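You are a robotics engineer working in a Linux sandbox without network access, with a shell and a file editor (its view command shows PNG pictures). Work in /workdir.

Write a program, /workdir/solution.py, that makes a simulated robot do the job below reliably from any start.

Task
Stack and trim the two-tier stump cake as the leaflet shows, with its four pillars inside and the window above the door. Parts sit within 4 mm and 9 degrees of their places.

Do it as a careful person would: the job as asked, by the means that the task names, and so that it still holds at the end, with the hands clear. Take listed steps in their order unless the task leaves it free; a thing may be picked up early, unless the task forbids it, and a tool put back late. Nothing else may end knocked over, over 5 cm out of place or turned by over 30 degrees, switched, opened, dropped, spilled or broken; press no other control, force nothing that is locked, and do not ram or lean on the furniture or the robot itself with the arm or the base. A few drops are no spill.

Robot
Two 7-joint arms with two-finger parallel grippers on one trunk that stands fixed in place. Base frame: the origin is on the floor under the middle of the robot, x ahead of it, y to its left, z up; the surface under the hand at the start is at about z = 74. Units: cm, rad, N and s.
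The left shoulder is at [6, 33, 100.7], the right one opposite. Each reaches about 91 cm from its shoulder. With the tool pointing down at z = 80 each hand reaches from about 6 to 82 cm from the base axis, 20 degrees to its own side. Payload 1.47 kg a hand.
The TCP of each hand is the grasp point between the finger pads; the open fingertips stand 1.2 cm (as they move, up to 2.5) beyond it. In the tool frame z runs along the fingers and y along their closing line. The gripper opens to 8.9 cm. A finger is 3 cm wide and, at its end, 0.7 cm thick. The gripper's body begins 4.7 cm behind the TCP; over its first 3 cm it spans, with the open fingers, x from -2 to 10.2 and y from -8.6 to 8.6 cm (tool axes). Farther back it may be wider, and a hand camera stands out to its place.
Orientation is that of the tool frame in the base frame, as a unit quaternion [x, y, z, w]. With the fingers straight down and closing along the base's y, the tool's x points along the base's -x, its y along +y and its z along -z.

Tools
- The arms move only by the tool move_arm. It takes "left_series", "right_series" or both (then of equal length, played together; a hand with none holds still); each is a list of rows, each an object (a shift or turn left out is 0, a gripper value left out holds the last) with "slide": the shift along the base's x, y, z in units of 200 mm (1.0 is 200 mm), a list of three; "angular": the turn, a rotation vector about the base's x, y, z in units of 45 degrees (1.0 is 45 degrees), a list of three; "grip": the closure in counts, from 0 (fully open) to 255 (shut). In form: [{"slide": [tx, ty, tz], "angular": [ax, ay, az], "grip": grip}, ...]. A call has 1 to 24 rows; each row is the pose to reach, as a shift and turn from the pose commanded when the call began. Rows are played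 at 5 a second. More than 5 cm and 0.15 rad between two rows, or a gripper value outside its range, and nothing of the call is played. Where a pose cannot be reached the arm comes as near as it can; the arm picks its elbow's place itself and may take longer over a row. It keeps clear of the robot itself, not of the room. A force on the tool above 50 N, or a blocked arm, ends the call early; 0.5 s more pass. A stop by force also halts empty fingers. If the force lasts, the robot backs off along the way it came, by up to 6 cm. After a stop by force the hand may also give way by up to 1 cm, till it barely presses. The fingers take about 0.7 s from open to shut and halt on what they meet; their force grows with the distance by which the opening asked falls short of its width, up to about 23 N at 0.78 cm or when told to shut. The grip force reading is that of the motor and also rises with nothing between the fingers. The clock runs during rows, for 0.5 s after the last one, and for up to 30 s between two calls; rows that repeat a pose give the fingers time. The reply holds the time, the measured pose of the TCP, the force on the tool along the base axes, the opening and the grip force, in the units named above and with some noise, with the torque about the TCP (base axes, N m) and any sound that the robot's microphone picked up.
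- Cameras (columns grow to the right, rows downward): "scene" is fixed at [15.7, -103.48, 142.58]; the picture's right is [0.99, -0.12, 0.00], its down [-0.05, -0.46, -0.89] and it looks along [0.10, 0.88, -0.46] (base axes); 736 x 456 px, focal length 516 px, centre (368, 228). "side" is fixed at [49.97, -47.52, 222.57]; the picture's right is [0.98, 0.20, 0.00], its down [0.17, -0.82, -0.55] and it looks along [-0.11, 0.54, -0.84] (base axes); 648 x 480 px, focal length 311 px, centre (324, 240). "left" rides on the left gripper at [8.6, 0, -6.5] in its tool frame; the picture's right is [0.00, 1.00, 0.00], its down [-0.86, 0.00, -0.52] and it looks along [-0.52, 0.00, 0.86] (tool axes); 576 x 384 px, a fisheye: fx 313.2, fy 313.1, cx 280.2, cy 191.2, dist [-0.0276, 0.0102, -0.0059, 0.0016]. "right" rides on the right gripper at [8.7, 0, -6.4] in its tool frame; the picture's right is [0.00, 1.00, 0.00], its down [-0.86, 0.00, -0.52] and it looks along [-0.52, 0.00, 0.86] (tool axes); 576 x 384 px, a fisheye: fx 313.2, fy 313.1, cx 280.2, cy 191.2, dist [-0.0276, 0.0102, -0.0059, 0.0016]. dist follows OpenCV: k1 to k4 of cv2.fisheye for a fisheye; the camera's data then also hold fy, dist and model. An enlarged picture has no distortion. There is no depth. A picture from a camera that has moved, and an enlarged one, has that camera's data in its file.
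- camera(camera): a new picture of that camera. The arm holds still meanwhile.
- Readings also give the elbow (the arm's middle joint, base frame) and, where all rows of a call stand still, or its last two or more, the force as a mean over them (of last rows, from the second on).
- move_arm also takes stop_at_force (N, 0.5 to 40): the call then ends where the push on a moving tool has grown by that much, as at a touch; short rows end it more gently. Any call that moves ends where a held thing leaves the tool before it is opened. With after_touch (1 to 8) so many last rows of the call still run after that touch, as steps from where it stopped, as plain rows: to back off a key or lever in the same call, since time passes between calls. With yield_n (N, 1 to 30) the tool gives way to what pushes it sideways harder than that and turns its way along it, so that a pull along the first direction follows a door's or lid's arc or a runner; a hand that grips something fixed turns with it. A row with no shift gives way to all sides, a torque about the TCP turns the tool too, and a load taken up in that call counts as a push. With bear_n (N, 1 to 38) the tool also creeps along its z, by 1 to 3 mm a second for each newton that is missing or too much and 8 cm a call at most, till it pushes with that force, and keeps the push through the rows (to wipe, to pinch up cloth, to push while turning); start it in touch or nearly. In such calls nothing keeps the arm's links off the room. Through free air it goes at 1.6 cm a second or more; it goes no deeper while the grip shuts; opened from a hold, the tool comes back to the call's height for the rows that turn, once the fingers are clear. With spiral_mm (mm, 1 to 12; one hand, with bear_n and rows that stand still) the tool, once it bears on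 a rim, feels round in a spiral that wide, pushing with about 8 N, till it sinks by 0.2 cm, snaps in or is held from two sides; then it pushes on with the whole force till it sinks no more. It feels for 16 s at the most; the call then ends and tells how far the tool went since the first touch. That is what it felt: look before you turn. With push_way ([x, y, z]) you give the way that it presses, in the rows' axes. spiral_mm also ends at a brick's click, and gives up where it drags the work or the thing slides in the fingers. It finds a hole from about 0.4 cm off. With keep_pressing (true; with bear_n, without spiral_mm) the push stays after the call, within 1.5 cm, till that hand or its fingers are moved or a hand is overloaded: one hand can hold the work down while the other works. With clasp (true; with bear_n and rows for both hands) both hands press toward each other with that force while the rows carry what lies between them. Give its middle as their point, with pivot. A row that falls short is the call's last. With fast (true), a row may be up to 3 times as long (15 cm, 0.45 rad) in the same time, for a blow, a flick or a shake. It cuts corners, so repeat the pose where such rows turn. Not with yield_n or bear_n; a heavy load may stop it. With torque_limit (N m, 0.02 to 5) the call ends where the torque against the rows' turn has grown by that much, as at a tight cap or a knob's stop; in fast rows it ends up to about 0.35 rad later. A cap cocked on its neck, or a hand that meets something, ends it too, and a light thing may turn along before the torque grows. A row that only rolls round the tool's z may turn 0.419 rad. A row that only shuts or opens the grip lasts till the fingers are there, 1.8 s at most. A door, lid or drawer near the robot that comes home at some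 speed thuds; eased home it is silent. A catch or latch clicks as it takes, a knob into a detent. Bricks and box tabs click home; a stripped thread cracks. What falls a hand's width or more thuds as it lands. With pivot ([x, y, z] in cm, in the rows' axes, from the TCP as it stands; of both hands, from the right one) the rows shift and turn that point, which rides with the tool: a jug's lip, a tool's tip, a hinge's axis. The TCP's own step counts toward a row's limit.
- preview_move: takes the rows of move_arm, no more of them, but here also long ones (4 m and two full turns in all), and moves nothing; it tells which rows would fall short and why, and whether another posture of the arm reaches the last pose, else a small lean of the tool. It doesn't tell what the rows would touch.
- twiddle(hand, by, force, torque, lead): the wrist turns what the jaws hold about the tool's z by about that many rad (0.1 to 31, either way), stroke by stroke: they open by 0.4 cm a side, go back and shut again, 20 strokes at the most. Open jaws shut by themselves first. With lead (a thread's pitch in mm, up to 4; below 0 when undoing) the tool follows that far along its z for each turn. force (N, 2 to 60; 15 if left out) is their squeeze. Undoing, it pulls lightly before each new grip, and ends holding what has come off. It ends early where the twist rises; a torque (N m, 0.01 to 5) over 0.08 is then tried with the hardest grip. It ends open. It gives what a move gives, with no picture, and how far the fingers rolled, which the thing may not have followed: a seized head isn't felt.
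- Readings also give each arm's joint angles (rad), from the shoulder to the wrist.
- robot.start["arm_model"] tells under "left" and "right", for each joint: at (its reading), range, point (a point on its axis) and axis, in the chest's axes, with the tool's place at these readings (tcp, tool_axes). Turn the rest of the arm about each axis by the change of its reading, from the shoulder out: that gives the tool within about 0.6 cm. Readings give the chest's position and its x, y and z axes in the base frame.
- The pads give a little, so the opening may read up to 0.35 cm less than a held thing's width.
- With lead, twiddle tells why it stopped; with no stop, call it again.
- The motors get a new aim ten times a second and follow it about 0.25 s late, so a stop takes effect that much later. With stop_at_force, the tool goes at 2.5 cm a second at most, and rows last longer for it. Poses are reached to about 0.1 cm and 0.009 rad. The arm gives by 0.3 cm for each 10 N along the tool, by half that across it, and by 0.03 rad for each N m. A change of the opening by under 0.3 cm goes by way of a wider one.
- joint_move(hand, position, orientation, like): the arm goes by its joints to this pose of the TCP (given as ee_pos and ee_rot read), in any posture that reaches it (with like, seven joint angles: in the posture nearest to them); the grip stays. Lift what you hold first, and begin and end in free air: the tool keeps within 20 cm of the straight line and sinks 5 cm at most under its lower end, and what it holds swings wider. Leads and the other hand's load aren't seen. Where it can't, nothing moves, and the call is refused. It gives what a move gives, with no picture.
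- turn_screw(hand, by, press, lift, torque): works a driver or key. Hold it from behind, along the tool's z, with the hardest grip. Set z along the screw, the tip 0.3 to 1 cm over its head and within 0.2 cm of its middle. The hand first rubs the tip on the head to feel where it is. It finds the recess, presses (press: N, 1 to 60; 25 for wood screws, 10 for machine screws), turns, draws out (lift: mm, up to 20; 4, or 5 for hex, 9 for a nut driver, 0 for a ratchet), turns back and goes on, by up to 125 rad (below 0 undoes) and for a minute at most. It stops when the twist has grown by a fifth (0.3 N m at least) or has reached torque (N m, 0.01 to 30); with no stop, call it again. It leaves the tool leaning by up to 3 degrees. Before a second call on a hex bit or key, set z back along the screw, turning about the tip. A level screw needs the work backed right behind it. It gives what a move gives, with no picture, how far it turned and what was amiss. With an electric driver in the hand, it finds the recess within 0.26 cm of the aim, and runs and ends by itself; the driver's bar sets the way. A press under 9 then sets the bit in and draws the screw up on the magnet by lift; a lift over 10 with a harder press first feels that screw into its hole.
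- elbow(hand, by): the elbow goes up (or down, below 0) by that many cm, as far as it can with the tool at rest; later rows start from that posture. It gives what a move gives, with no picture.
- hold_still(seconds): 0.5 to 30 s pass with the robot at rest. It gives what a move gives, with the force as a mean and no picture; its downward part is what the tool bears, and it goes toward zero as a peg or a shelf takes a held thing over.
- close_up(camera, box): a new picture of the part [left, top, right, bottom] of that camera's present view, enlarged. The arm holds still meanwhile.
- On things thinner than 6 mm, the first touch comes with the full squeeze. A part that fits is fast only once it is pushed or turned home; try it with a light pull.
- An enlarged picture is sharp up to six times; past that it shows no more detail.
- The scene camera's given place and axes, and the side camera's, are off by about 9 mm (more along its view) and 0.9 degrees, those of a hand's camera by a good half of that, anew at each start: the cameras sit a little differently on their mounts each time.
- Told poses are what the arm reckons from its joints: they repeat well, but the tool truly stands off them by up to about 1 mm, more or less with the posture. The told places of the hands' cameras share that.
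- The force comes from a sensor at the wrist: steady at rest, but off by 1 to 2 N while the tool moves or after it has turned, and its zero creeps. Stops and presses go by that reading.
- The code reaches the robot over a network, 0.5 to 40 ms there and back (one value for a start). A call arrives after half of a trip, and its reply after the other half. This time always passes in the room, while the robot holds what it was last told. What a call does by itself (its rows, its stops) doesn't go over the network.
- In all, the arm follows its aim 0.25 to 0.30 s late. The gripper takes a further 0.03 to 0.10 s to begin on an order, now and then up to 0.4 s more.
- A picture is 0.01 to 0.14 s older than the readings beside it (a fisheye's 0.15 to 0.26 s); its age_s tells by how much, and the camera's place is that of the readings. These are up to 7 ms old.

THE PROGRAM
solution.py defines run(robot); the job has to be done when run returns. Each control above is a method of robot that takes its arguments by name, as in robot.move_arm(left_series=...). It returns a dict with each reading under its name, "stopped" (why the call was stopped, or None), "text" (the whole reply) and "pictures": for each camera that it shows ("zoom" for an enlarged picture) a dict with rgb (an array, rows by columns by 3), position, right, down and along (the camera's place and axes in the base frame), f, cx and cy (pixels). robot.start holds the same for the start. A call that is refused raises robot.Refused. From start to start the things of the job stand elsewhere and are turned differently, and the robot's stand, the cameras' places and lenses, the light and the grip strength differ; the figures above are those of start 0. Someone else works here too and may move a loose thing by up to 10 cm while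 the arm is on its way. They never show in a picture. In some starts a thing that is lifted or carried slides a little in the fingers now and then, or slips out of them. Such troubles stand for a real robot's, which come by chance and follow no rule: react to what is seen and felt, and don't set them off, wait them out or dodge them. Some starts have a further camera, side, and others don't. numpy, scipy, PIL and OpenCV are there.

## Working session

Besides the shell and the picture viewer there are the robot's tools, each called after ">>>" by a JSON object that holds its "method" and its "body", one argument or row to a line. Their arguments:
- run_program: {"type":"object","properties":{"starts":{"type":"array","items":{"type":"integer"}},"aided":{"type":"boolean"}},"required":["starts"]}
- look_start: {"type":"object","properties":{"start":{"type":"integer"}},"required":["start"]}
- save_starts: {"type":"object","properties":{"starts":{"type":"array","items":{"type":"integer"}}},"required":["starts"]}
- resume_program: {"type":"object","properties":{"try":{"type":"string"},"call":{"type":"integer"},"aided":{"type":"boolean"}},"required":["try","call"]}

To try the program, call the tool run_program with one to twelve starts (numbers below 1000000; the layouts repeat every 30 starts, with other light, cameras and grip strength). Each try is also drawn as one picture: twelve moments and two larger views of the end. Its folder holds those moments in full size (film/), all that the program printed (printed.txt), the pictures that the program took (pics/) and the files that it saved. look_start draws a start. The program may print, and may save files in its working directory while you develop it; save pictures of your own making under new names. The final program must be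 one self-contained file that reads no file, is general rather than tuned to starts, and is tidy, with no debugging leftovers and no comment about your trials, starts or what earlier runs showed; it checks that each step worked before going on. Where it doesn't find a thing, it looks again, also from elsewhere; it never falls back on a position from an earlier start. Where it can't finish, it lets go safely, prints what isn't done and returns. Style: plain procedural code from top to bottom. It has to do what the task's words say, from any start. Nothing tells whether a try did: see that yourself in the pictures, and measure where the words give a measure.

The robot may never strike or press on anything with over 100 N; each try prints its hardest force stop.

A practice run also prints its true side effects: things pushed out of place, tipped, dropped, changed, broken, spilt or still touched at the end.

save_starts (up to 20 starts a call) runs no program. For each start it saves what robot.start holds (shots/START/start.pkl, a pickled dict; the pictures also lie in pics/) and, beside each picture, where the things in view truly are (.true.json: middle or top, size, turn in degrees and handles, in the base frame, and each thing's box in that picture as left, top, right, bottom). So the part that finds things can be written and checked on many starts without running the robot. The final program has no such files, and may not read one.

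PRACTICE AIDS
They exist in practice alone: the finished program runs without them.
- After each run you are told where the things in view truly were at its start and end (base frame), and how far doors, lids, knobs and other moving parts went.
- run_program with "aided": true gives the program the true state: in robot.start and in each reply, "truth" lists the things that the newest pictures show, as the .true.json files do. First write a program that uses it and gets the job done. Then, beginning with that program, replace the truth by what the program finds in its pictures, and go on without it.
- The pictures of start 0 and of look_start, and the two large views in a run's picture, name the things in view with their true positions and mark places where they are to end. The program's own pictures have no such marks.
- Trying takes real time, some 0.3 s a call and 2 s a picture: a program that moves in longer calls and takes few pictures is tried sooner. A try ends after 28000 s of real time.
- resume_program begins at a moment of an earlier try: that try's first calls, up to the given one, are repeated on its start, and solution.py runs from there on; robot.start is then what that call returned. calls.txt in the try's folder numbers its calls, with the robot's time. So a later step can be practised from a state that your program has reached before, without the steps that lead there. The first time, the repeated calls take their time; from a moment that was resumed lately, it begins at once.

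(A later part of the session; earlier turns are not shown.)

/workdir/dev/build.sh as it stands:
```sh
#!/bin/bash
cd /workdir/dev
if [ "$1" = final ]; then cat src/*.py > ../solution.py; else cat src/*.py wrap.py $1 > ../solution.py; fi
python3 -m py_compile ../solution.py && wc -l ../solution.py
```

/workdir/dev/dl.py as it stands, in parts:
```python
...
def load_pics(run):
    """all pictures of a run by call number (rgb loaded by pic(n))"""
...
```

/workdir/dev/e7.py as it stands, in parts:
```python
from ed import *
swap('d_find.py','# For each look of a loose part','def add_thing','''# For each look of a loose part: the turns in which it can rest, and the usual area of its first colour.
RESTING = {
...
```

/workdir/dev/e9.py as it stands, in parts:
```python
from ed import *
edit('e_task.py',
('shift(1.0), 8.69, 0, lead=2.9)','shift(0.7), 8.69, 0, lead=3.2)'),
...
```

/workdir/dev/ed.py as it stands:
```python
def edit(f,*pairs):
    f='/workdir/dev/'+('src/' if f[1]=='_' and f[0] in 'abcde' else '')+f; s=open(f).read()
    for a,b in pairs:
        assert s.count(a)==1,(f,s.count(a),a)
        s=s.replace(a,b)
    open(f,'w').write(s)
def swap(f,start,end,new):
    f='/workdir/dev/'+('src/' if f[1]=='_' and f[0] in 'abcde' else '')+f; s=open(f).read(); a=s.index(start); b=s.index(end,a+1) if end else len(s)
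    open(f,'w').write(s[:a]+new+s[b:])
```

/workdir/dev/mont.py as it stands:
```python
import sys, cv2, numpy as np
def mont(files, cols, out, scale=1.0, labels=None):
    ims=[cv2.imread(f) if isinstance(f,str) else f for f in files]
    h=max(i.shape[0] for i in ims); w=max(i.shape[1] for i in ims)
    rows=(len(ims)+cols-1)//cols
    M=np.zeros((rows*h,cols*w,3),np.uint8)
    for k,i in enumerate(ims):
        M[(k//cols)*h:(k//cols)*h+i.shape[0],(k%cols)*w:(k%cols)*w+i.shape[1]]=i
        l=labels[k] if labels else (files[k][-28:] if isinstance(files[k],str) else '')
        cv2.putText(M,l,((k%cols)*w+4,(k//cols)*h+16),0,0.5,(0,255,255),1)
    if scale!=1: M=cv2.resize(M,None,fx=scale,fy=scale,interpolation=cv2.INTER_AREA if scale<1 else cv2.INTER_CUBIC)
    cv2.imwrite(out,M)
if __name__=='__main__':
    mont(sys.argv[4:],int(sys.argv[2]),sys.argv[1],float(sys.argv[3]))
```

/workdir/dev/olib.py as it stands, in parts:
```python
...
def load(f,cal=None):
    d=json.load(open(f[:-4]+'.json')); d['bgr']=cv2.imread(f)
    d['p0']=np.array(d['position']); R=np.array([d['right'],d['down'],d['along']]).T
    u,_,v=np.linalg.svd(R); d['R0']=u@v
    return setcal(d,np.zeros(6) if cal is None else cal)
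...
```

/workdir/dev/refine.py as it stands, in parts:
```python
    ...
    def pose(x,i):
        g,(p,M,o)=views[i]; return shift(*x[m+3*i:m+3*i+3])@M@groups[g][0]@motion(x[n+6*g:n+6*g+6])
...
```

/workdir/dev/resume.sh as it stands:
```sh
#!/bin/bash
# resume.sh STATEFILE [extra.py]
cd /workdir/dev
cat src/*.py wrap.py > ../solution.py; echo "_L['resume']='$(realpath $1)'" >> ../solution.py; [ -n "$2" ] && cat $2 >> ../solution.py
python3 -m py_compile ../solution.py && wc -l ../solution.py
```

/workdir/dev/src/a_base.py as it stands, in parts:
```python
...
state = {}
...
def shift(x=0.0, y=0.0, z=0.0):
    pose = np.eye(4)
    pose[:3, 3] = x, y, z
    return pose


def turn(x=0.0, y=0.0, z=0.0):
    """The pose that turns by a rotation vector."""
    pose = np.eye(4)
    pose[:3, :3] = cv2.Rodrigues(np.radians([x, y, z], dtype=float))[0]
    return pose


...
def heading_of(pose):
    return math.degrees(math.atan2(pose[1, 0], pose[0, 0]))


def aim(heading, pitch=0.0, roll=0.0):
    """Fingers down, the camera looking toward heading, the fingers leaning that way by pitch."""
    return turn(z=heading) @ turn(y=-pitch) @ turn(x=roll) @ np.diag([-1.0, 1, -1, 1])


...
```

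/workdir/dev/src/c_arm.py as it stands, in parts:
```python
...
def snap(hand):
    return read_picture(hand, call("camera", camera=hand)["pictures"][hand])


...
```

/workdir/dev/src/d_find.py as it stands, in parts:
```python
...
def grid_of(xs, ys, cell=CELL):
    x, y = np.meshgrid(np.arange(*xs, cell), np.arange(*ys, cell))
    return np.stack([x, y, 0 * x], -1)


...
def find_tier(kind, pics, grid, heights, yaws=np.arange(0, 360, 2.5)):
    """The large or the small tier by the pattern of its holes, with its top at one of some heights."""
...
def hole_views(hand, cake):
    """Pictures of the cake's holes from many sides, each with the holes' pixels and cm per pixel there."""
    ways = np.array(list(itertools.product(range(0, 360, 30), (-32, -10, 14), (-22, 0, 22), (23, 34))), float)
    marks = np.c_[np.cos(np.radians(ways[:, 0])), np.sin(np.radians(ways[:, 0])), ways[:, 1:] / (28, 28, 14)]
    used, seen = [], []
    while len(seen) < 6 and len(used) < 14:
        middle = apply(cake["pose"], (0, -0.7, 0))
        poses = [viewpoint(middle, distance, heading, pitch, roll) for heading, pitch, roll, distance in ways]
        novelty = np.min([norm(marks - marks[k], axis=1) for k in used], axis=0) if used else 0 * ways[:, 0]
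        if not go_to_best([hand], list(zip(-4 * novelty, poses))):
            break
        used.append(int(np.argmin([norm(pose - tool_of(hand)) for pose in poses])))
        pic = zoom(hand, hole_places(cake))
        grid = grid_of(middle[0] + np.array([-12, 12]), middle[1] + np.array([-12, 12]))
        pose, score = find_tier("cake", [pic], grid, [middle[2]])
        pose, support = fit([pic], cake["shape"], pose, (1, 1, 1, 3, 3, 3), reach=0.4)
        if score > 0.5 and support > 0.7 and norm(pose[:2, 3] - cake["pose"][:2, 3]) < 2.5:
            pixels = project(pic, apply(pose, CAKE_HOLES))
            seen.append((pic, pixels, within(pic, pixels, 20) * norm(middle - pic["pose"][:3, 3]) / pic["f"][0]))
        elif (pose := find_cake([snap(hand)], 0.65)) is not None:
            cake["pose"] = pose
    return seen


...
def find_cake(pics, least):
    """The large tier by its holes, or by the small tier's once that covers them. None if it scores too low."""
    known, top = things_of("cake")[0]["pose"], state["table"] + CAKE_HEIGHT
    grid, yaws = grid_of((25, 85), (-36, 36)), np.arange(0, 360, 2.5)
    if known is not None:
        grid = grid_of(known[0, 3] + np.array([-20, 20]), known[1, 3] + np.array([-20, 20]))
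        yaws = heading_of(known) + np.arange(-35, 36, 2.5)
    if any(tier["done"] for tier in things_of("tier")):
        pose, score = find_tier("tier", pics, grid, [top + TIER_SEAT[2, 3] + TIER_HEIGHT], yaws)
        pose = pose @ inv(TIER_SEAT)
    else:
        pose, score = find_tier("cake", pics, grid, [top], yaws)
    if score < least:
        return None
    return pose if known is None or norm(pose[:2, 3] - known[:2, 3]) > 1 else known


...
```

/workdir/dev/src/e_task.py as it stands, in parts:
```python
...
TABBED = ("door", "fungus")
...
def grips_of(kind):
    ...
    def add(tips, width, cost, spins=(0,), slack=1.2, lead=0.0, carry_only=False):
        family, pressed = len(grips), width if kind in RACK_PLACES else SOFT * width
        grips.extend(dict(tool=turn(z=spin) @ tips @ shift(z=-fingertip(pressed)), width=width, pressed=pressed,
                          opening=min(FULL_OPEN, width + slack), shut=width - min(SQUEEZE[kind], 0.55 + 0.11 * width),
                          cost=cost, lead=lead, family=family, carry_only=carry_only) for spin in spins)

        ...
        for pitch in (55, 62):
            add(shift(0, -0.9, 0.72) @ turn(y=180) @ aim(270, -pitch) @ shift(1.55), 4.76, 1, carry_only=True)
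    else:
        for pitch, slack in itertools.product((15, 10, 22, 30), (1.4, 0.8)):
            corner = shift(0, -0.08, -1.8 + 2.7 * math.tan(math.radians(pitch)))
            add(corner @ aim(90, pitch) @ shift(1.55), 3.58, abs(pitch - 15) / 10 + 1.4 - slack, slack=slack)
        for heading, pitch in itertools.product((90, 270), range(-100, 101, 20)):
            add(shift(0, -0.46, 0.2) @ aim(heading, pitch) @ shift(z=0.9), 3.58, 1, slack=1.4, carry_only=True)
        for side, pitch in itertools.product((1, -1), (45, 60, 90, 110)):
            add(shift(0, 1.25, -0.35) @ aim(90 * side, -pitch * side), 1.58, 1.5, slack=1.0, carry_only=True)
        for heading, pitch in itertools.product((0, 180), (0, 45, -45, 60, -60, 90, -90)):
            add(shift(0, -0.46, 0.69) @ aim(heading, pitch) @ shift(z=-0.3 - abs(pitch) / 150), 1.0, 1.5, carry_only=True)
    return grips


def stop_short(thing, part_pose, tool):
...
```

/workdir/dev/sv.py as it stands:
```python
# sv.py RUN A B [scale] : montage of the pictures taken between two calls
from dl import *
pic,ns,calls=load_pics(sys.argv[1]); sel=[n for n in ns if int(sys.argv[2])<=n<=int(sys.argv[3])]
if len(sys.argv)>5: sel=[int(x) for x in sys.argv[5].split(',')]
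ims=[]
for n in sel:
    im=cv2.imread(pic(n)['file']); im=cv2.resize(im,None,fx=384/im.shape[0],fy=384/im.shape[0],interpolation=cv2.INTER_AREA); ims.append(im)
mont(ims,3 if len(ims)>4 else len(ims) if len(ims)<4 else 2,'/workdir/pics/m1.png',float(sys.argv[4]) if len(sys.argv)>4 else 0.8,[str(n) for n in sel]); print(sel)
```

View /workdir/pics/m1.png

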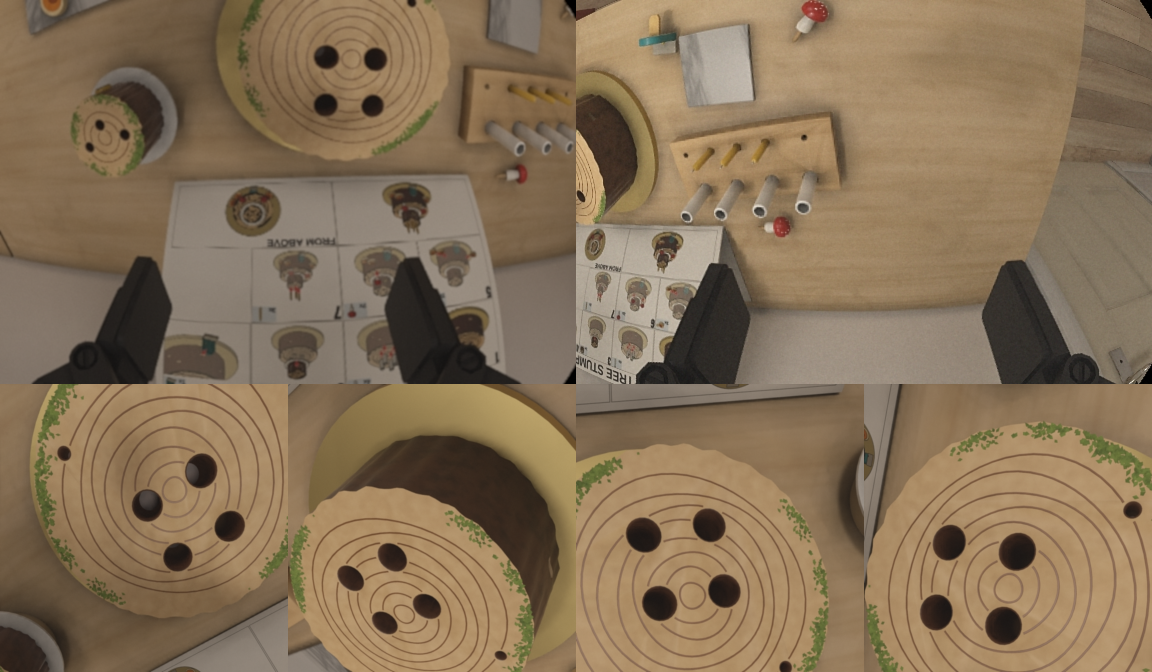

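```bash
cd /workdir/dev; cat src/b_vision.py
```

```text
# ---------------------------------------------------------------- pictures

# Ranges of log red/green, log green/blue (both against the table's) and log brightness.
COLOURS = {
    "red": ((0.37, 2.0), (-0.50, 0.02), (-2.5, 2.0)),
    "orange": ((0.16, 0.50), (-0.28, 0.50), (-0.9, 2.0)),
    "rust": ((0.11, 0.50), (-0.52, -0.28), (-1.0, 2.0)),
    "teal": ((-1.50, -0.20), (-0.50, -0.02), (-2.5, 2.0)),
    "yellow": ((-0.03, 0.17), (0.24, 1.20), (-1.0, 2.0)),
    "wafer": ((0.0, 0.13), (0.09, 0.28), (-0.7, 0.5)),
    "moss": ((-0.50, -0.12), (0.08, 0.90), (-1.5, 2.0)),
    "white": ((-0.22, -0.04), (-0.38, -0.10), (-0.65, 2.0)),
}
# Sheen washes these out along slanted tracks: their second range is of green/blue less so much of red/green.
SLANTS = {"orange": 1.4, "rust": 1.4}


def project(pic, points):
    x, y, z = np.moveaxis((np.asarray(points, float) - pic["pose"][:3, 3]) @ pic["pose"][:3, :3], -1, 0)
    if pic["dist"] is None:
        gain = 1 / np.maximum(z, 1e-3)
    else:
        radius = np.hypot(x, y) + 1e-9
        angle = np.arctan2(radius, z)
        gain = angle * np.polyval(pic["dist"], angle ** 2) / radius
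    return np.stack([x * gain, y * gain], -1) * pic["f"] + pic["centre"]


def rays_of(pic, pixels):
    flat = (np.asarray(pixels, float) - pic["centre"]) / pic["f"]
    radius = norm(flat, axis=-1, keepdims=True) + 1e-9
    angle = np.arctan(radius)
    if pic["dist"] is not None:
        for _ in range(6):
            angle = radius / np.polyval(pic["dist"], angle ** 2)
    return np.concatenate([flat / radius * np.sin(angle), np.cos(angle)], -1) @ pic["pose"][:3, :3].T


def sample(image, pixels, outside=0.0):
    pixels = np.clip(pixels, -1e4, 1e4).astype(np.float32)
    return cv2.remap(image, pixels[..., 0], pixels[..., 1], cv2.INTER_LINEAR,
                     borderMode=cv2.BORDER_CONSTANT, borderValue=(outside,) * 3)


def within(pic, pixels, border=2):
    return ((pixels > border) & (pixels < np.array(pic["rgb"].shape[1::-1]) - 1 - border)).all(-1)


def tints(rgb):
    red, green, blue = np.moveaxis(np.log(rgb + 8), -1, 0)
    bright = np.log(rgb.mean(-1) + 8)
    return np.stack([red - green, green - blue, bright - np.percentile(bright, 65)], -1).astype(np.float32)


def likeness(pic, colour, shaded=False):
    """How much each pixel has a colour, from 0 to 1. With shaded, its brightness doesn't count."""
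    if (colour, shaded) not in pic:
        tint = tints(pic["rgb"]) - state["table tint"][pic["hand"]]
        tint[..., 1] -= SLANTS.get(colour, 0) * tint[..., 0]
        low, high = np.array(COLOURS[colour]).T
        inside = np.minimum(tint - low, high - tint) / (0.06, 0.08, 0.3) + 0.5
        pic[colour, shaded] = inside.clip(0, 1)[..., :2 if shaded else 3].prod(-1).astype(np.float32)
    return pic[colour, shaded]


def read_picture(hand, raw):
    """A camera's new picture with its calibrated pose and the hand's own fingers as they stand."""
    told, tool, joints = np.eye(4), tool_of(hand), joints_of(hand)
    told[:3] = np.array([raw["right"], raw["down"], raw["along"], raw["position"]], float).T
    told[:3, :3] = Rotation.from_matrix(told[:3, :3]).as_matrix()
    fisheye = raw.get("dist") is not None and np.any(raw["dist"])
    return dict(hand=hand, told=told, joints=joints, pose=drift(hand, joints, state["bias"][hand]) @ told @ state["mount"][hand],
                rgb=cv2.GaussianBlur(np.asarray(raw["rgb"], np.float32), (0, 0), 0.6 if fisheye else 1.0),
                f=np.array([raw["f"], raw.get("fy", raw["f"]) if fisheye else raw["f"]]),
                centre=np.array([raw["cx"], raw["cy"]]) - 0.5,
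                dist=np.r_[raw["dist"][::-1], 1.0] if fisheye else None,
                fingers=[body for pose in finger_poses(opening_of(hand)) for body in placed(FINGER, tool @ pose)]
                + placed(PALM[:1], tool))


def table_tint(pic):
    """The commonest tint of the surface in front of a hand camera."""
    xs, ys = np.meshgrid(np.arange(0, 28, 0.5), np.arange(-30, 30, 0.5))
    pixels = project(pic, np.stack([xs + pic["pose"][0, 3], ys + pic["pose"][1, 3], xs * 0 + state["table"]], -1))
    seen = sample(tints(pic["rgb"]), pixels)[within(pic, pixels)]
    seen = seen[seen[:, 2] > -0.5, :2]
    tint = np.median(seen[seen[:, 1] > np.percentile(seen[:, 1], 30)], axis=0)
    for width in (0.08, 0.05, 0.04):
        tint = np.median(seen[norm(seen - tint, axis=1) < width], axis=0)
    return np.r_[tint, 0.0]


# ---------------------------------------------------------------- fitting a shape to pictures

def outline(pic, shape, pose, others):
    """Points on the visible outlines of a shape, their outward normals in the picture, their solids."""
    scale = pic["f"][0] / norm(apply(pose, shape[0]["middle"]) - pic["pose"][:3, 3])
    points, normals, owners = [], [], []
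    for index, piece in enumerate(shape):
        if piece["sharp"]:
            flat = project(pic, apply(pose, piece["corners"]))
            ring = cv2.convexHull(flat.astype(np.float32), returnPoints=False)[:, 0]
            sides = flat[np.roll(ring, -1)] - flat[ring]
            lengths = norm(sides, axis=1) + 1e-9
            at = np.linspace(0, lengths.sum(), int(np.clip(lengths.sum() / scale / 0.16, 12, 200)), endpoint=False)
            side = np.searchsorted(np.cumsum(lengths), at, side="right")
            rest = ((np.cumsum(lengths)[side] - at) / lengths[side])[:, None]
            points.append(piece["corners"][ring[side]] * rest + piece["corners"][np.roll(ring, -1)[side]] * (1 - rest))
            normals.append(sides[side, ::-1] * (1, -1) / lengths[side, None])
            owners.append(np.full(len(at), index))
    points, normals, owners = np.vstack(points), np.vstack(normals), np.concatenate(owners)
    pixels, eye = project(pic, apply(pose, points)), pic["pose"][:3, 3]
    bodies = placed(shape, pose) + others + pic["fingers"]
    inner = cast(bodies, eye, rays_of(pic, pixels - normals * 0.04 * scale))[0]
    outer, outer_far = cast(bodies, eye, rays_of(pic, pixels + normals * 0.1 * scale))
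    hidden = (outer >= len(shape)) & (outer_far < norm(apply(pose, points) - eye, axis=1) - 0.5)
    keep = (inner == owners) & (outer != owners) & ~hidden & within(pic, pixels, 4)
    return points[keep], normals[keep], owners[keep], scale


def find_edges(pic, shape, pose, others, reach):
    """For each outline point, the picture's best edge within reach along its normal, and its strength."""
    points, normals, owners, scale = outline(pic, shape, pose, others)
    if not len(points):
        return None
    pixels = project(pic, apply(pose, points))
    blur = max(1.0, reach * scale / 14)
    gap, span = round(2.5 * blur), max(reach * scale, 2.0)
    steps = np.arange(-math.ceil(span) - gap, math.ceil(span) + gap + 1)
    lines = pixels[:, None] + normals[:, None] * steps[:, None]
    beside = normals[:, None, ::-1] * (1, -1) * max(1.0, 0.04 * scale)
    rgb = sum(sample(pic["rgb"], lines + k * beside) for k in (-1, 0, 1)) / 3
    rise = ndimage.gaussian_filter1d(rgb, blur, axis=1, order=1, mode="nearest")
    slope = norm(rise, axis=2)
    contrast = slope * (blur + 1) * 2.5 / (rgb.mean(2) + 25) * within(pic, lines, gap)
    worth = contrast / (contrast + 0.15)
    for index in np.unique(owners):
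        mine, colour = owners == index, shape[index]["colour"]
        if colour == "dark":
            worth[mine] *= np.where(rise[mine].sum(2) > 0, 1, 0.1)
        elif colour in COLOURS:
            like = ndimage.gaussian_filter1d(sample(likeness(pic, colour, True), lines[mine]), blur, axis=1)
            worth[mine] *= (0.25 + 0.75 * np.roll(like, gap, 1)) * (1 - 0.6 * np.roll(like, -gap, 1))
    worth *= (slope >= np.roll(slope, 1, 1)) & (slope >= np.roll(slope, -1, 1)) & (abs(steps) <= span)
    best = (worth * np.exp(-0.7 * (steps / span) ** 2)).argmax(1).clip(1, len(steps) - 2)
    before, peak, after = (slope[np.arange(len(best)), best + k] for k in (-1, 0, 1))
    where = steps[best] + (0.5 * (before - after) / np.minimum(before - 2 * peak + after, -1e-6)).clip(-0.5, 0.5)
    return dict(pic=pic, points=points, normals=normals / scale, found=pixels + normals * where[:, None],
                worth=worth[np.arange(len(best)), best])


def misfit(edges, world):
    return ((project(edges["pic"], world) - edges["found"]) * edges["normals"]).sum(1)


def fit(pics, shape, pose, sigma, others=(), reach=0.6, axes=None):
    """Moves a pose till the shape's outline lies on the pictures' edges.

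    sigma tells how far the pose may be off along and about the given axes (else its own).
    Returns the pose and the share of the visible outline that has an edge.
    """
    axes = pose if axes is None else axes
    start, six, stiff = inv(axes) @ pose, np.zeros(6), 1 / np.array(sigma, float) ** 2
    reaches = [max(0.12, reach * 0.68 ** k) for k in range(math.ceil(math.log(reach / 0.12) / 0.385) + 2)]
    for reach in reaches:
        seen = [edges for pic in pics if (edges := find_edges(pic, shape, pose, list(others), reach))]
        if not seen:
            return pose, 0.0
        trust = min(1, 30 / sum(len(edges["points"]) for edges in seen)) / (0.02 + 0.15 * reach) ** 2
        for _ in range(4):
            normal, push = np.diag(stiff), -stiff * six
            for edges in seen:
                world = apply(pose, edges["points"])
                error = misfit(edges, world)
                slope = np.stack([misfit(edges, world + 0.01 * axis) - error for axis in axes[:3, :3].T], 1) / 0.01
                rows = np.hstack([slope, np.radians(np.cross(apply(inv(axes), world) - six[:3], slope))])
                weight = trust * edges["worth"] / (1 + (error / (0.3 * reach)) ** 2)
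                normal += rows.T @ (rows * weight[:, None])
                push -= rows.T @ (error * weight)
            step = np.linalg.solve(normal, push)
            six = np.r_[six[:3] + step[:3], turn_of(turn(*step[3:]) @ turn(*six[3:]))]
            pose = axes @ motion(six) @ start
    good = np.concatenate([(abs(misfit(e, apply(pose, e["points"]))) < 0.07) * np.minimum(1, e["worth"] / 0.25)
                           for e in seen])
    return pose, good.sum() / max(len(good), 20)


def best_fit(pics, shape, pose, sigma, others, axes, starts):
    """Fits from the given pose and, if that is poor or turns it much, from some (shift, turn) starts around it."""
    fits = []
    for start in [np.zeros(6)] + starts:
        found, support = fit(pics, shape, axes @ motion(start) @ inv(axes) @ pose, sigma, others, 0.6, axes)
        worth = support - max(0, norm(turn_of(found @ inv(pose))) - 6) / 100
        fits.append((worth - (0.08 if fits else 0), found, support))
        if fits[0][0] >= 0.85:
            break
    return max(fits, key=lambda entry: entry[0])[1:]


def colour_match(pics, shape, pose, others=(), around=None):
    """Overlap, from 0 to 1, of the pixels that have the shape's colours and those that should."""
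    corners = apply(pose, np.vstack([piece["corners"] for piece in shape]))
    both = either = 1e-6
    for pic in pics:
        flat = project(pic, corners if around is None else around)
        xs, ys = np.meshgrid(*[np.linspace(low, high, 36) for low, high in zip(flat.min(0), flat.max(0))])
        pixels = np.stack([xs, ys], -1).reshape(1, -1, 2)
        first = cast(placed(shape, pose) + list(others) + pic["fingers"], pic["pose"][:3, 3], rays_of(pic, pixels[0]))[0]
        shown = (first < len(shape)) & within(pic, pixels[0])
        for colour in {piece["colour"] for piece in shape} & set(COLOURS):
            like = sample(likeness(pic, colour), pixels)[0] * shown
            should = np.isin(first, [i for i, piece in enumerate(shape) if piece["colour"] == colour]) & shown
            both += like[should].sum()
            either += should.sum() + (0 if colour == "white" else like[~should].sum())
    return both / either if either > 10 else 0.0
```

```bash
cd /workdir/dev; cat > t50.py <<'E'
from dl import *
runs=sorted(glob.glob('/workdir/runs/031_*')+glob.glob('/workdir/runs/029_*')+glob.glob('/workdir/runs/028_*'))
for run in runs[int(sys.argv[1])::2]:
    run=os.path.basename(run)
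    pic,ns,calls=load_pics(run); _,start=pickle.load(open('/workdir/runs/%s/calls.pkl'%run,'rb'))
    log=open('/workdir/runs/%s/log.txt'%run).read().split('\n')
    T=start['truth']; T=T['things'] if isinstance(T,dict) else T
    t=[t for t in T if 'large' in t['name']][0]; true=shift(*t['centre'])@turn(z=t['yaw'])
    N=[int(l.split()[0]) for l in log if 'fit hole_views' in l][:12:2]
    out=[]; wrong=[]
    for n in N:
        p=pic(n); m=true[:3,3]; grid=grid_of(m[0]+np.array([-12,12]),m[1]+np.array([-12,12]))
        out.append(find_tier('cake',[p],grid,[84.2],t['yaw']+np.arange(-5,6,2.5))[1])
        wrong.append(find_tier('cake',[p],grid,[84.2],t['yaw']+np.arange(40,320,2.5))[1])
    n=[k for k in ns if calls[k-1][0]=='camera'][:6]; S=[]
    print(run,log[0][24:].split(']')[1],t['yaw'],np.round(out,2),np.round(wrong,2),flush=True)
E
(OMP_NUM_THREADS=1 python t50.py 0 > /tmp/o0 & OMP_NUM_THREADS=1 python t50.py 1 > /tmp/o1; wait); cat /tmp/o0 /tmp/o1 | sort
```

```text
028_start109  h-87.5 t0.0 0.75 -87.0 [0.81 0.8  0.8  0.83 0.81 0.83] [0.64 0.63 0.63 0.62 0.64 0.6 ]
028_start70  h-87.5 t0.0 0.81 -89.0 [0.84 0.84 0.79 0.8  0.83 0.8 ] [0.73 0.65 0.7  0.65 0.66 0.65]
028_start71  h-85.0 t0.0 0.59 -88.0 [0.84 0.83 0.83 0.83 0.82 0.82] [0.64 0.62 0.64 0.64 0.62 0.64]
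028_start72  h172.5 t0.0 0.80 174.0 [0.83 0.84 0.84 0.8  0.79 0.81] [0.63 0.63 0.62 0.64 0.65 0.63]
028_start73  h-87.5 t0.0 0.80 -88.0 [0.82 0.83 0.81 0.83 0.84 0.83] [0.7  0.64 0.65 0.62 0.62 0.62]
028_start74  h-90.0 t0.0 0.78 -90.0 [0.83 0.82 0.82 0.83 0.82 0.83] [0.63 0.63 0.63 0.63 0.65 0.61]
028_start75  h-85.0 t0.0 0.81 -85.0 [0.83 0.81 0.82 0.83 0.83 0.83] [0.68 0.62 0.64 0.61 0.63 0.62]
028_start90  h-175.0 t0.0 0.77 -176.0 [0.83 0.82 0.81 0.83 0.82 0.84] [0.66 0.65 0.69 0.61 0.64 0.64]
028_start91  h-92.5 t0.0 0.75 -92.0 [0.69 0.76 0.75 0.68 0.79 0.84] [0.72 0.65 0.62 0.62 0.63 0.65]
028_start92  h-92.5 t0.0 0.81 -91.0 [0.83 0.84 0.83 0.84 0.83 0.84] [0.68 0.63 0.68 0.64 0.65 0.61]
028_start93  h-90.0 t0.0 0.80 -90.0 [0.82 0.83 0.83 0.83 0.84 0.82] [0.7  0.65 0.65 0.63 0.61 0.65]
028_start99  h-95.0 t0.0 0.77 -96.0 [0.82 0.8  0.8  0.83 0.82 0.83] [0.64 0.68 0.65 0.65 0.66 0.69]
029_start100  h-87.5 t0.0 0.80 -89.0 [0.78 0.78 0.76 0.84 0.84 0.84] [0.66 0.69 0.65 0.62 0.64 0.67]
029_start101  h-87.5 t0.0 0.68 -88.0 [0.84 0.84 0.83 0.84 0.82 0.83] [0.63 0.63 0.64 0.64 0.66 0.66]
029_start102  h172.5 t0.0 0.77 174.0 [0.83 0.82 0.81 0.84 0.81 0.84] [0.69 0.64 0.63 0.62 0.62 0.62]
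029_start103  h-87.5 t0.0 0.78 -88.0 [0.81 0.83 0.82 0.83 0.84 0.83] [0.68 0.61 0.64 0.64 0.63 0.63]
029_start104  h-90.0 t0.0 0.75 -90.0 [0.82 0.79 0.82 0.82 0.82 0.83] [0.65 0.65 0.64 0.64 0.65 0.63]
029_start94  h-90.0 t0.0 0.76 -89.0 [0.8  0.79 0.78 0.84 0.84 0.84] [0.67 0.64 0.65 0.63 0.62 0.63]
029_start95  h-92.5 t0.0 0.83 -92.0 [0.84 0.84 0.84 0.83 0.83 0.83] [0.64 0.64 0.69 0.63 0.64 0.63]
029_start96  h-90.0 t0.0 0.77 -90.0 [0.83 0.84 0.83 0.83 0.76 0.81] [0.7  0.64 0.63 0.63 0.62 0.64]
029_start97  h-90.0 t0.0 0.79 -90.0 [0.82 0.83 0.81 0.84 0.82 0.82] [0.69 0.65 0.64 0.65 0.64 0.64]
029_start98  h-92.5 t0.0 0.81 -91.0 [0.83 0.83 0.83 0.82 0.79 0.81] [0.63 0.62 0.64 0.62 0.62 0.68]
031_start120  h-175.0 t0.0 0.81 -176.0 [0.82 0.82 0.81 0.83 0.81 0.8 ] [0.68 0.66 0.75 0.63 0.63 0.63]
031_start121  h-92.5 t0.0 0.80 -92.0 [0.83 0.81 0.81 0.81 0.83 0.79] [0.66 0.61 0.65 0.62 0.62 0.66]
031_start122  h-90.0 t0.0 0.80 -91.0 [0.83 0.83 0.84 0.84 0.83 0.84] [0.63 0.72 0.65 0.65 0.62 0.66]
031_start123  h-90.0 t0.0 0.80 -90.0 [0.83 0.83 0.84 0.83 0.83 0.84] [0.63 0.63 0.61 0.62 0.61 0.64]
031_start124  h-87.5 t0.0 0.81 -89.0 [0.84 0.85 0.84 0.84 0.84 0.84] [0.69 0.64 0.65 0.65 0.62 0.63]
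031_start125  h-92.5 t0.0 0.80 -92.0 [0.83 0.83 0.83 0.82 0.8  0.82] [0.64 0.64 0.67 0.62 0.61 0.62]
031_start126  h-90.0 t0.0 0.78 -90.0 [0.83 0.83 0.83 0.82 0.81 0.81] [0.72 0.64 0.63 0.64 0.63 0.64]
031_start127  h-90.0 t0.0 0.81 -90.0 [0.82 0.82 0.83 0.82 0.79 0.77] [0.73 0.63 0.63 0.65 0.64 0.66]
031_start128  h-90.0 t0.0 0.81 -91.0 [0.83 0.83 0.82 0.82 0.82 0.81] [0.71 0.65 0.72 0.66 0.68 0.65]
031_start129  h-95.0 t0.0 0.81 -96.0 [0.84 0.84 0.83 0.84 0.82 0.82] [0.67 0.64 0.65 0.63 0.62 0.71]
031_start130  h2.5 t0.0 0.68 -89.0 [0.68 0.67 0.69 0.68 0.69 0.77] [0.66 0.66 0.69 0.74 0.74 0.66]
031_start131  h-87.5 t0.0 0.77 -88.0 [0.83 0.83 0.83 0.83 0.83 0.83] [0.71 0.64 0.7  0.64 0.66 0.68]
```

```bash
cd /workdir/runs; for r in 02[2-9]_* 031_*; do [ $r != 031_start130 ] && grep "fit hole_views" $r/log.txt | awk '{print $NF}'; done | sort | uniq -c | tr '\n' ';'; echo; grep -h " cost " 02[2-9]_*/log.txt 031_*/log.txt | awk '{print $NF}' | sort -n | tr '\n' ' '; echo; for r in 02[2-9]_* 031_*; do echo -n "$(grep -c 'fit hole_views' $r/log.txt) "; done; grep "hole_views" 028_start91/log.txt | cut -c1-100
```

```text
      1 0.42;      1 0.44;      1 0.81;      7 0.98;     14 0.99;    518 1.00;
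14 18 22 22 23 23 23 23 24 24 24 26 26 26 27 28 29 31 32 32 32 33 33 33 33 34 34 34 34 35 36 37 37 38 38 39 40 41 45 46 46 49 50 53 64 319790 1051759 1177190 
12 13 12 12 12 12 12 12 12 12 12 12 0 0 0 0 0 12 12 12 12 12 12 12 12 13 12 12 12 12 12 12 12 12 12 12 12 12 12 12 12 12 12 12 12 12 12 12 12 76 12    6     8  fit hole_views [0.34, -0.1, -0.28, -2.2, 3.2, -1.1] sup 0.44
  11    14  fit hole_views [0.32, 0.5, -1.38, 0.1, 0.3, 0.4] sup 1.00
  14    18  fit hole_views [0.39, 0.54, -1.82, -0.6, -0.1, 0.1] sup 1.00
  17    22  fit hole_views [-0.4, -1.02, -1.01, -0.0, -0.6, 0.7] sup 1.00
  20    25  fit hole_views [-0.62, -1.18, -1.52, 0.4, -0.4, 0.4] sup 1.00
  23    29  fit hole_views [0.3, 0.59, -1.01, -0.2, 0.6, 0.7] sup 1.00
  26    32  fit hole_views [-0.49, -0.8, -1.89, -0.3, 0.3, 0.2] sup 1.00
  33    44  fit hole_views [-0.19, 0.08, 0.2, -0.6, 0.1, 0.3] sup 1.00
  36    50  fit hole_views [0.32, -0.58, -0.7, 0.2, 0.2, 0.7] sup 1.00
  39    54  fit hole_views [0.36, -0.01, -0.44, -0.3, 0.7, 0.3] sup 1.00
  42    57  fit hole_views [0.04, -0.01, 0.1, -0.3, 0.0, 0.7] sup 1.00
  45    61  fit hole_views [0.01, -0.03, 0.26, -0.0, -0.2, 0.5] sup 1.00
  48    65  fit hole_views [-0.24, 0.1, -0.43, -0.2, -0.5, 0.5] sup 1.00
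```

```bash
cd /workdir/dev; python - <<'E'
from ed import *
edit('d_find.py',('''        pose, score = find_tier("cake", [pic], grid, [middle[2]])
''','''        pose, score = find_tier("cake", [pic], grid, [middle[2]], heading_of(cake["pose"]) + np.arange(-20, 21, 2.5))
'''),
('''        if score > 0.5 and support > 0.7 and norm(pose[:2, 3] - cake["pose"][:2, 3]) < 2.5:
''','''        if score > 0.5 and support > 0.92 and norm(pose[:2, 3] - cake["pose"][:2, 3]) < 2.5:
'''),
('''        elif (pose := find_cake([snap(hand)], 0.65)) is not None:
''','''        elif (pose := find_cake([snap(hand)], 0.6)) is not None:  # Only the two small holes tell how it is turned.
'''),
('''    if known is not None:
        grid = grid_of(known[0, 3]''','''    if state["surveys"]:
        grid = grid_of(known[0, 3]'''))
E
cd ../runs; grep -n "INJECT" 031_start123/log.txt | cut -c1-150; awk '$1>=440' 031_start123/log.txt | cut -c1-170 | grep -v " fit \|find_\|upturned\|toadstool" | head -60
```

```text
99: 239   387       INJECTED drop door [47.86, 11.2, 90.38] h-15.1 t7.1
156: 365   608     INJECTED drop fungus [48.2, -28.51, 80.28] h83.4 t0.9
177: 418   694       INJECTED drop fungus [49.42, -12.56, 97.75] h-69.2 t1.1
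 452   738   recognise -> fungus [47.23, -58.8, 74.77] h-166.2 t3.2 0.39 n3
 452   738   recognise -> fungus [48.33, -13.03, 87.09] h-59.3 t93.0 0.34 n1
 458   758    recognise -> fungus [47.15, -58.8, 74.57] h-164.5 t0.6 0.97 n2
 458   758  plan_for -> right fam0 c2.2 final True w6.0 pick [46.67, -57.0, 76.57] h105.6 t175.9 put [44.82, -17.94, 82.89] h-134.2 t176.0
 467   776  grasp -> True open 4.51 gf 11.8 at [47.12, -58.87, 74.59] h-164.6 t0.6 ERR [0.18, 0.05, 0.04] yaw -165/-165 tilt 1/0
 472   785   measure_base -> True ERR [-0.07, 0.04, 0.04] yaw -90/-90 tilt 0/0
 477   800   measure_held -> True ERR [0.14, 0.04, -0.02] yaw -44/-44 tilt 0/1
 480   806   feel_in -> in at [-0.08, -2.16, -0.03, 0.1, 0.1, 0.3]
 482   811    stop touch 3 [44.84, -17.78, 82.86] F [-0.7, -0.7, 0.2]
 482   811   push_home -> True end [0.03, 0.14, -0.01, -0.2, -0.1, -0.1]
 485   814  sits -> home [0.02, -0.0, -0.02, 2.5, 0.4, 0.2] ERR [0.07, -0.03, 0.04] yaw -44/-45 tilt 2/3
 485   814 fit_part === fungus
 501   835    recognise -> fungus [48.36, -13.25, 87.11] h-61.9 t88.4 0.66 n2
 501   835  plan_for -> NONE
 501   835  push_clear [48.36, -13.25, 87.11] h-61.9 t88.4
 501   835   go_to_best -> FAILED
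 501   835  push_clear -> [48.36, -13.25, 87.11] h-61.9 t88.4
 501   835  take_stock 
 529   892   inspect -> FALSE
 539   905   inspect -> FALSE
 552   922   inspect -> FALSE
 552   922   take_stock 
 580   962   inspect -> FALSE
 594   980   inspect -> FALSE
 601   990   inspect -> FALSE
 601   990   take_stock 
 623  1015    recognise -> fungus [48.33, -12.79, 86.96] h-59.2 t92.1 0.39 n1
 633  1035    recognise -> fungus [48.3, -13.24, 87.21] h-60.0 t90.1 0.91 n2
 633  1035  plan_for -> NONE
 633  1035  push_clear [48.3, -13.24, 87.21] h-60.0 t90.1
 633  1035   go_to_best -> FAILED
 633  1035  push_clear -> [48.3, -13.24, 87.21] h-60.0 t90.1
 633  1035  take_stock 
 664  1090   inspect -> FALSE
 670  1099   inspect -> FALSE
 675  1105   inspect -> FALSE
 675  1105   take_stock 
 702  1150   inspect -> FALSE
 708  1158   inspect -> FALSE
 725  1183   inspect -> FALSE
 725  1183   take_stock 
 747  1207    recognise -> fungus [48.34, -12.81, 86.95] h-59.6 t92.2 0.40 n1
 755  1224    recognise -> fungus [48.33, -13.23, 87.21] h-60.1 t90.0 0.91 n2
 755  1224  plan_for -> NONE
 755  1224  push_clear [48.33, -13.23, 87.21] h-60.1 t90.0
 755  1224   go_to_best -> FAILED
 755  1224  push_clear -> [48.33, -13.23, 87.21] h-60.1 t90.0
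 755  1224  take_stock 
 797  1298   inspect -> FALSE
 808  1314   inspect -> FALSE
 826  1339   inspect -> FALSE
 826  1339   take_stock 
 853  1380   inspect -> FALSE
 872  1406   inspect -> FALSE
 886  1424   inspect -> FALSE
 886  1424   take_stock 
 907  1450    recognise -> fungus [47.59, -13.67, 85.4] h-83.3 t51.8 0.38 n1
 916  1468   inspect -> FALSE
 926  1481   inspect -> FALSE
 943  1509     recognise -> fungus [48.32, -13.23, 87.23] h-59.8 t90.2 0.87 n2
```

```bash
cd /workdir/dev; python sv.py 031_start123 486 760 1.0 501,633,755,623
```

```text
[501, 633, 755, 623]
```

View /workdir/pics/m1.png

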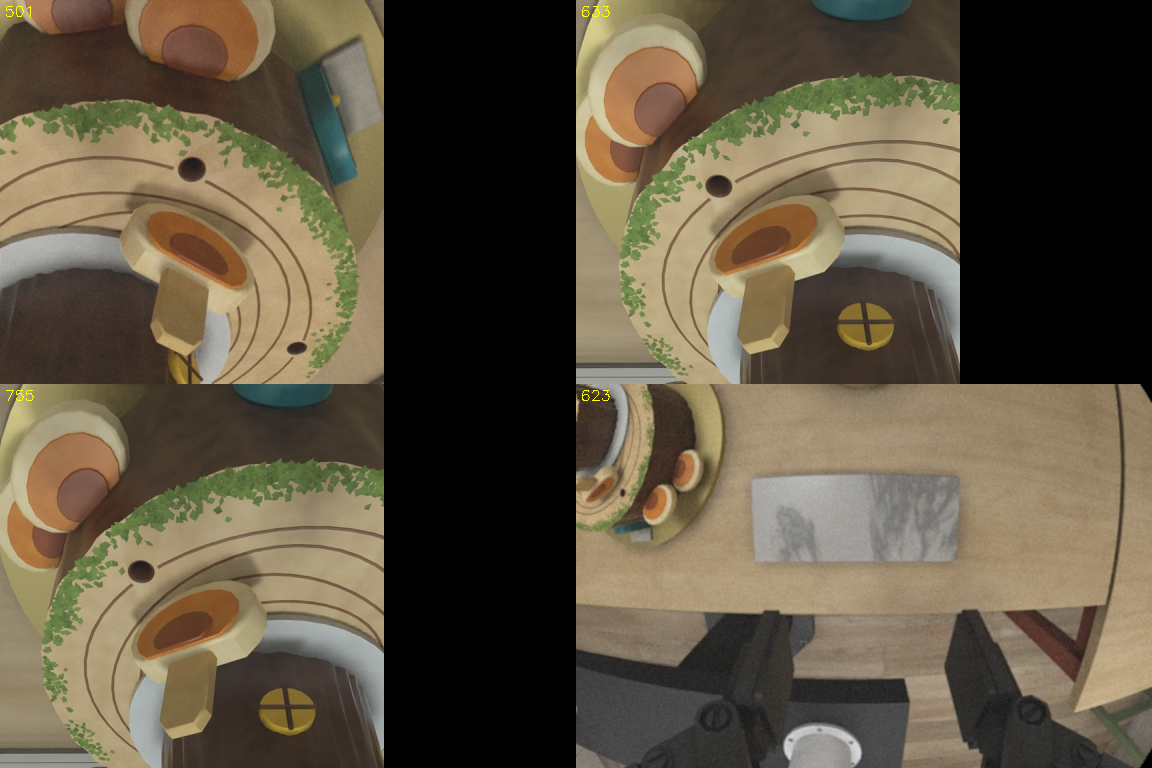

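```bash
cd /workdir/dev; python - <<'E'
from ed import *
edit('e_task.py',('''        for side, pitch in itertools.product((1, -1), (45, 60, 90, 110)):
            add(shift(0, 1.25, -0.35) @ aim(90 * side, -pitch * side), 1.58, 1.5, slack=1.0, carry_only=True)
''',''),
('''@ shift(z=-0.3 - abs(pitch) / 150), 1.0, 1.5, carry_only=True)
''','''@ shift(z=-0.3 - abs(pitch) / 150), 1.0, 1.5, carry_only=True)
    for side, pitch in itertools.product((1, -1), (45, 60, 90, 110)) if kind in TABBED else ():
        add(shift(0, 1.25, -0.35) @ aim(90 * side, -pitch * side), 1.58, 1.5, slack=1.0, carry_only=True)
'''))
E
ls ../runs/031_start123/state*
cat > x_r123.py <<'E'
_fp1=fit_part
def fit_part(kind,base,seat):
    if kind in('candle','toadstool'): return True
    return _fp1(kind,base,seat)
E
./resume.sh ../runs/031_start123/state_0485.pkl x_r123.py
```

```text
../runs/031_start123/state_0064.pkl
../runs/031_start123/state_0094.pkl
../runs/031_start123/state_0121.pkl
../runs/031_start123/state_0147.pkl
../runs/031_start123/state_0173.pkl
../runs/031_start123/state_0214.pkl
../runs/031_start123/state_0341.pkl
../runs/031_start123/state_0396.pkl
../runs/031_start123/state_0485.pkl
../runs/031_start123/state_2752.pkl
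../runs/031_start123/state_2789.pkl
1947 ../solution.py
```

>>> {"method": "resume_program", "body": {
  "try": "031_start123",
  "call": 485,
  "aided": true
}}

```text
start 123: the program ran to its end; ended at 993 s after 106 calls; force stops 0; side effects: none; picture: runs/032_start123/film.png
truly, at the start (base frame, cm): large stump tier middle [52.7, -10.0, 79.1], turned -90.0 degrees; cake pillar middle [61.8, 27.5, 79.1], turned -84.0 degrees; cake pillar middle [62.4, 22.3, 79.1], turned -84.0 degrees; cake pillar middle [63.0, 17.2, 79.1], turned -84.0 degrees; cake pillar middle [63.6, 12.0, 79.1], turned -84.0 degrees; small stump tier middle [61.5, -38.9, 80.6], turned -97.0 degrees; beeswax candle middle [56.8, 22.1, 78.2], turned -84.0 degrees; beeswax candle middle [57.2, 18.1, 78.2], turned -84.0 degrees; beeswax candle middle [57.7, 14.1, 78.2], turned -84.0 degrees; marzipan toadstool middle [63.1, 6.1, 75.0], turned 100.0 degrees; marzipan toadstool middle [43.8, 24.6, 75.5], turned 91.0 degrees; marzipan shelf fungus middle [33.6, -28.1, 74.7], turned -105.0 degrees; marzipan shelf fungus middle [44.4, -28.3, 75.5], turned 168.0 degrees; marzipan shelf fungus middle [46.9, -58.8, 74.7], turned -165.0 degrees; marzipan fairy door middle [38.5, 21.7, 77.4], turned 26.0 degrees; marble door board middle [44.7, 18.6, 74.4], turned -64.0 degrees
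truly, at the end (base frame, cm): large stump tier middle [52.7, -10.0, 79.1], turned -90.0 degrees; cake pillar middle [56.8, -7.9, 79.8], turned 123.0 degrees; cake pillar middle [56.7, -12.2, 79.8], turned 126.0 degrees; cake pillar middle [52.6, -7.8, 79.8], turned -44.0 degrees; cake pillar middle [52.6, -12.1, 79.8], turned 176.0 degrees; small stump tier middle [54.7, -10.0, 87.0], turned -90.0 degrees; beeswax candle middle [56.8, 22.1, 78.2], turned -84.0 degrees; beeswax candle middle [57.2, 18.1, 78.2], turned -84.0 degrees; beeswax candle middle [57.7, 14.1, 78.2], turned -84.0 degrees; marzipan toadstool middle [63.1, 6.1, 75.0], turned 100.0 degrees; marzipan toadstool middle [43.8, 24.6, 75.5], turned 91.0 degrees; marzipan shelf fungus middle [46.0, -3.3, 80.4], turned -135.0 degrees; marzipan shelf fungus middle [49.1, -18.8, 78.2], turned -23.0 degrees; marzipan shelf fungus middle [46.0, -16.7, 81.0], turned -45.0 degrees; marzipan fairy door middle [43.4, -10.1, 77.8], turned -90.0 degrees; marble marzipan board middle [42.2, -38.5, 74.4], turned -90.0 degrees
The cake is stacked and trimmed.
calls 106 sim 993 real 936 robot 205 flags 2 ['plan_for -> left fam256 c7.6 final False w2.6 pick [47.28, -', 'plan_for -> left fam0 c5.5 final False w6.0 pick [45.18, 36.']
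```

```bash
cd /workdir; dev/build.sh
```

```text
1942 ../solution.py
```

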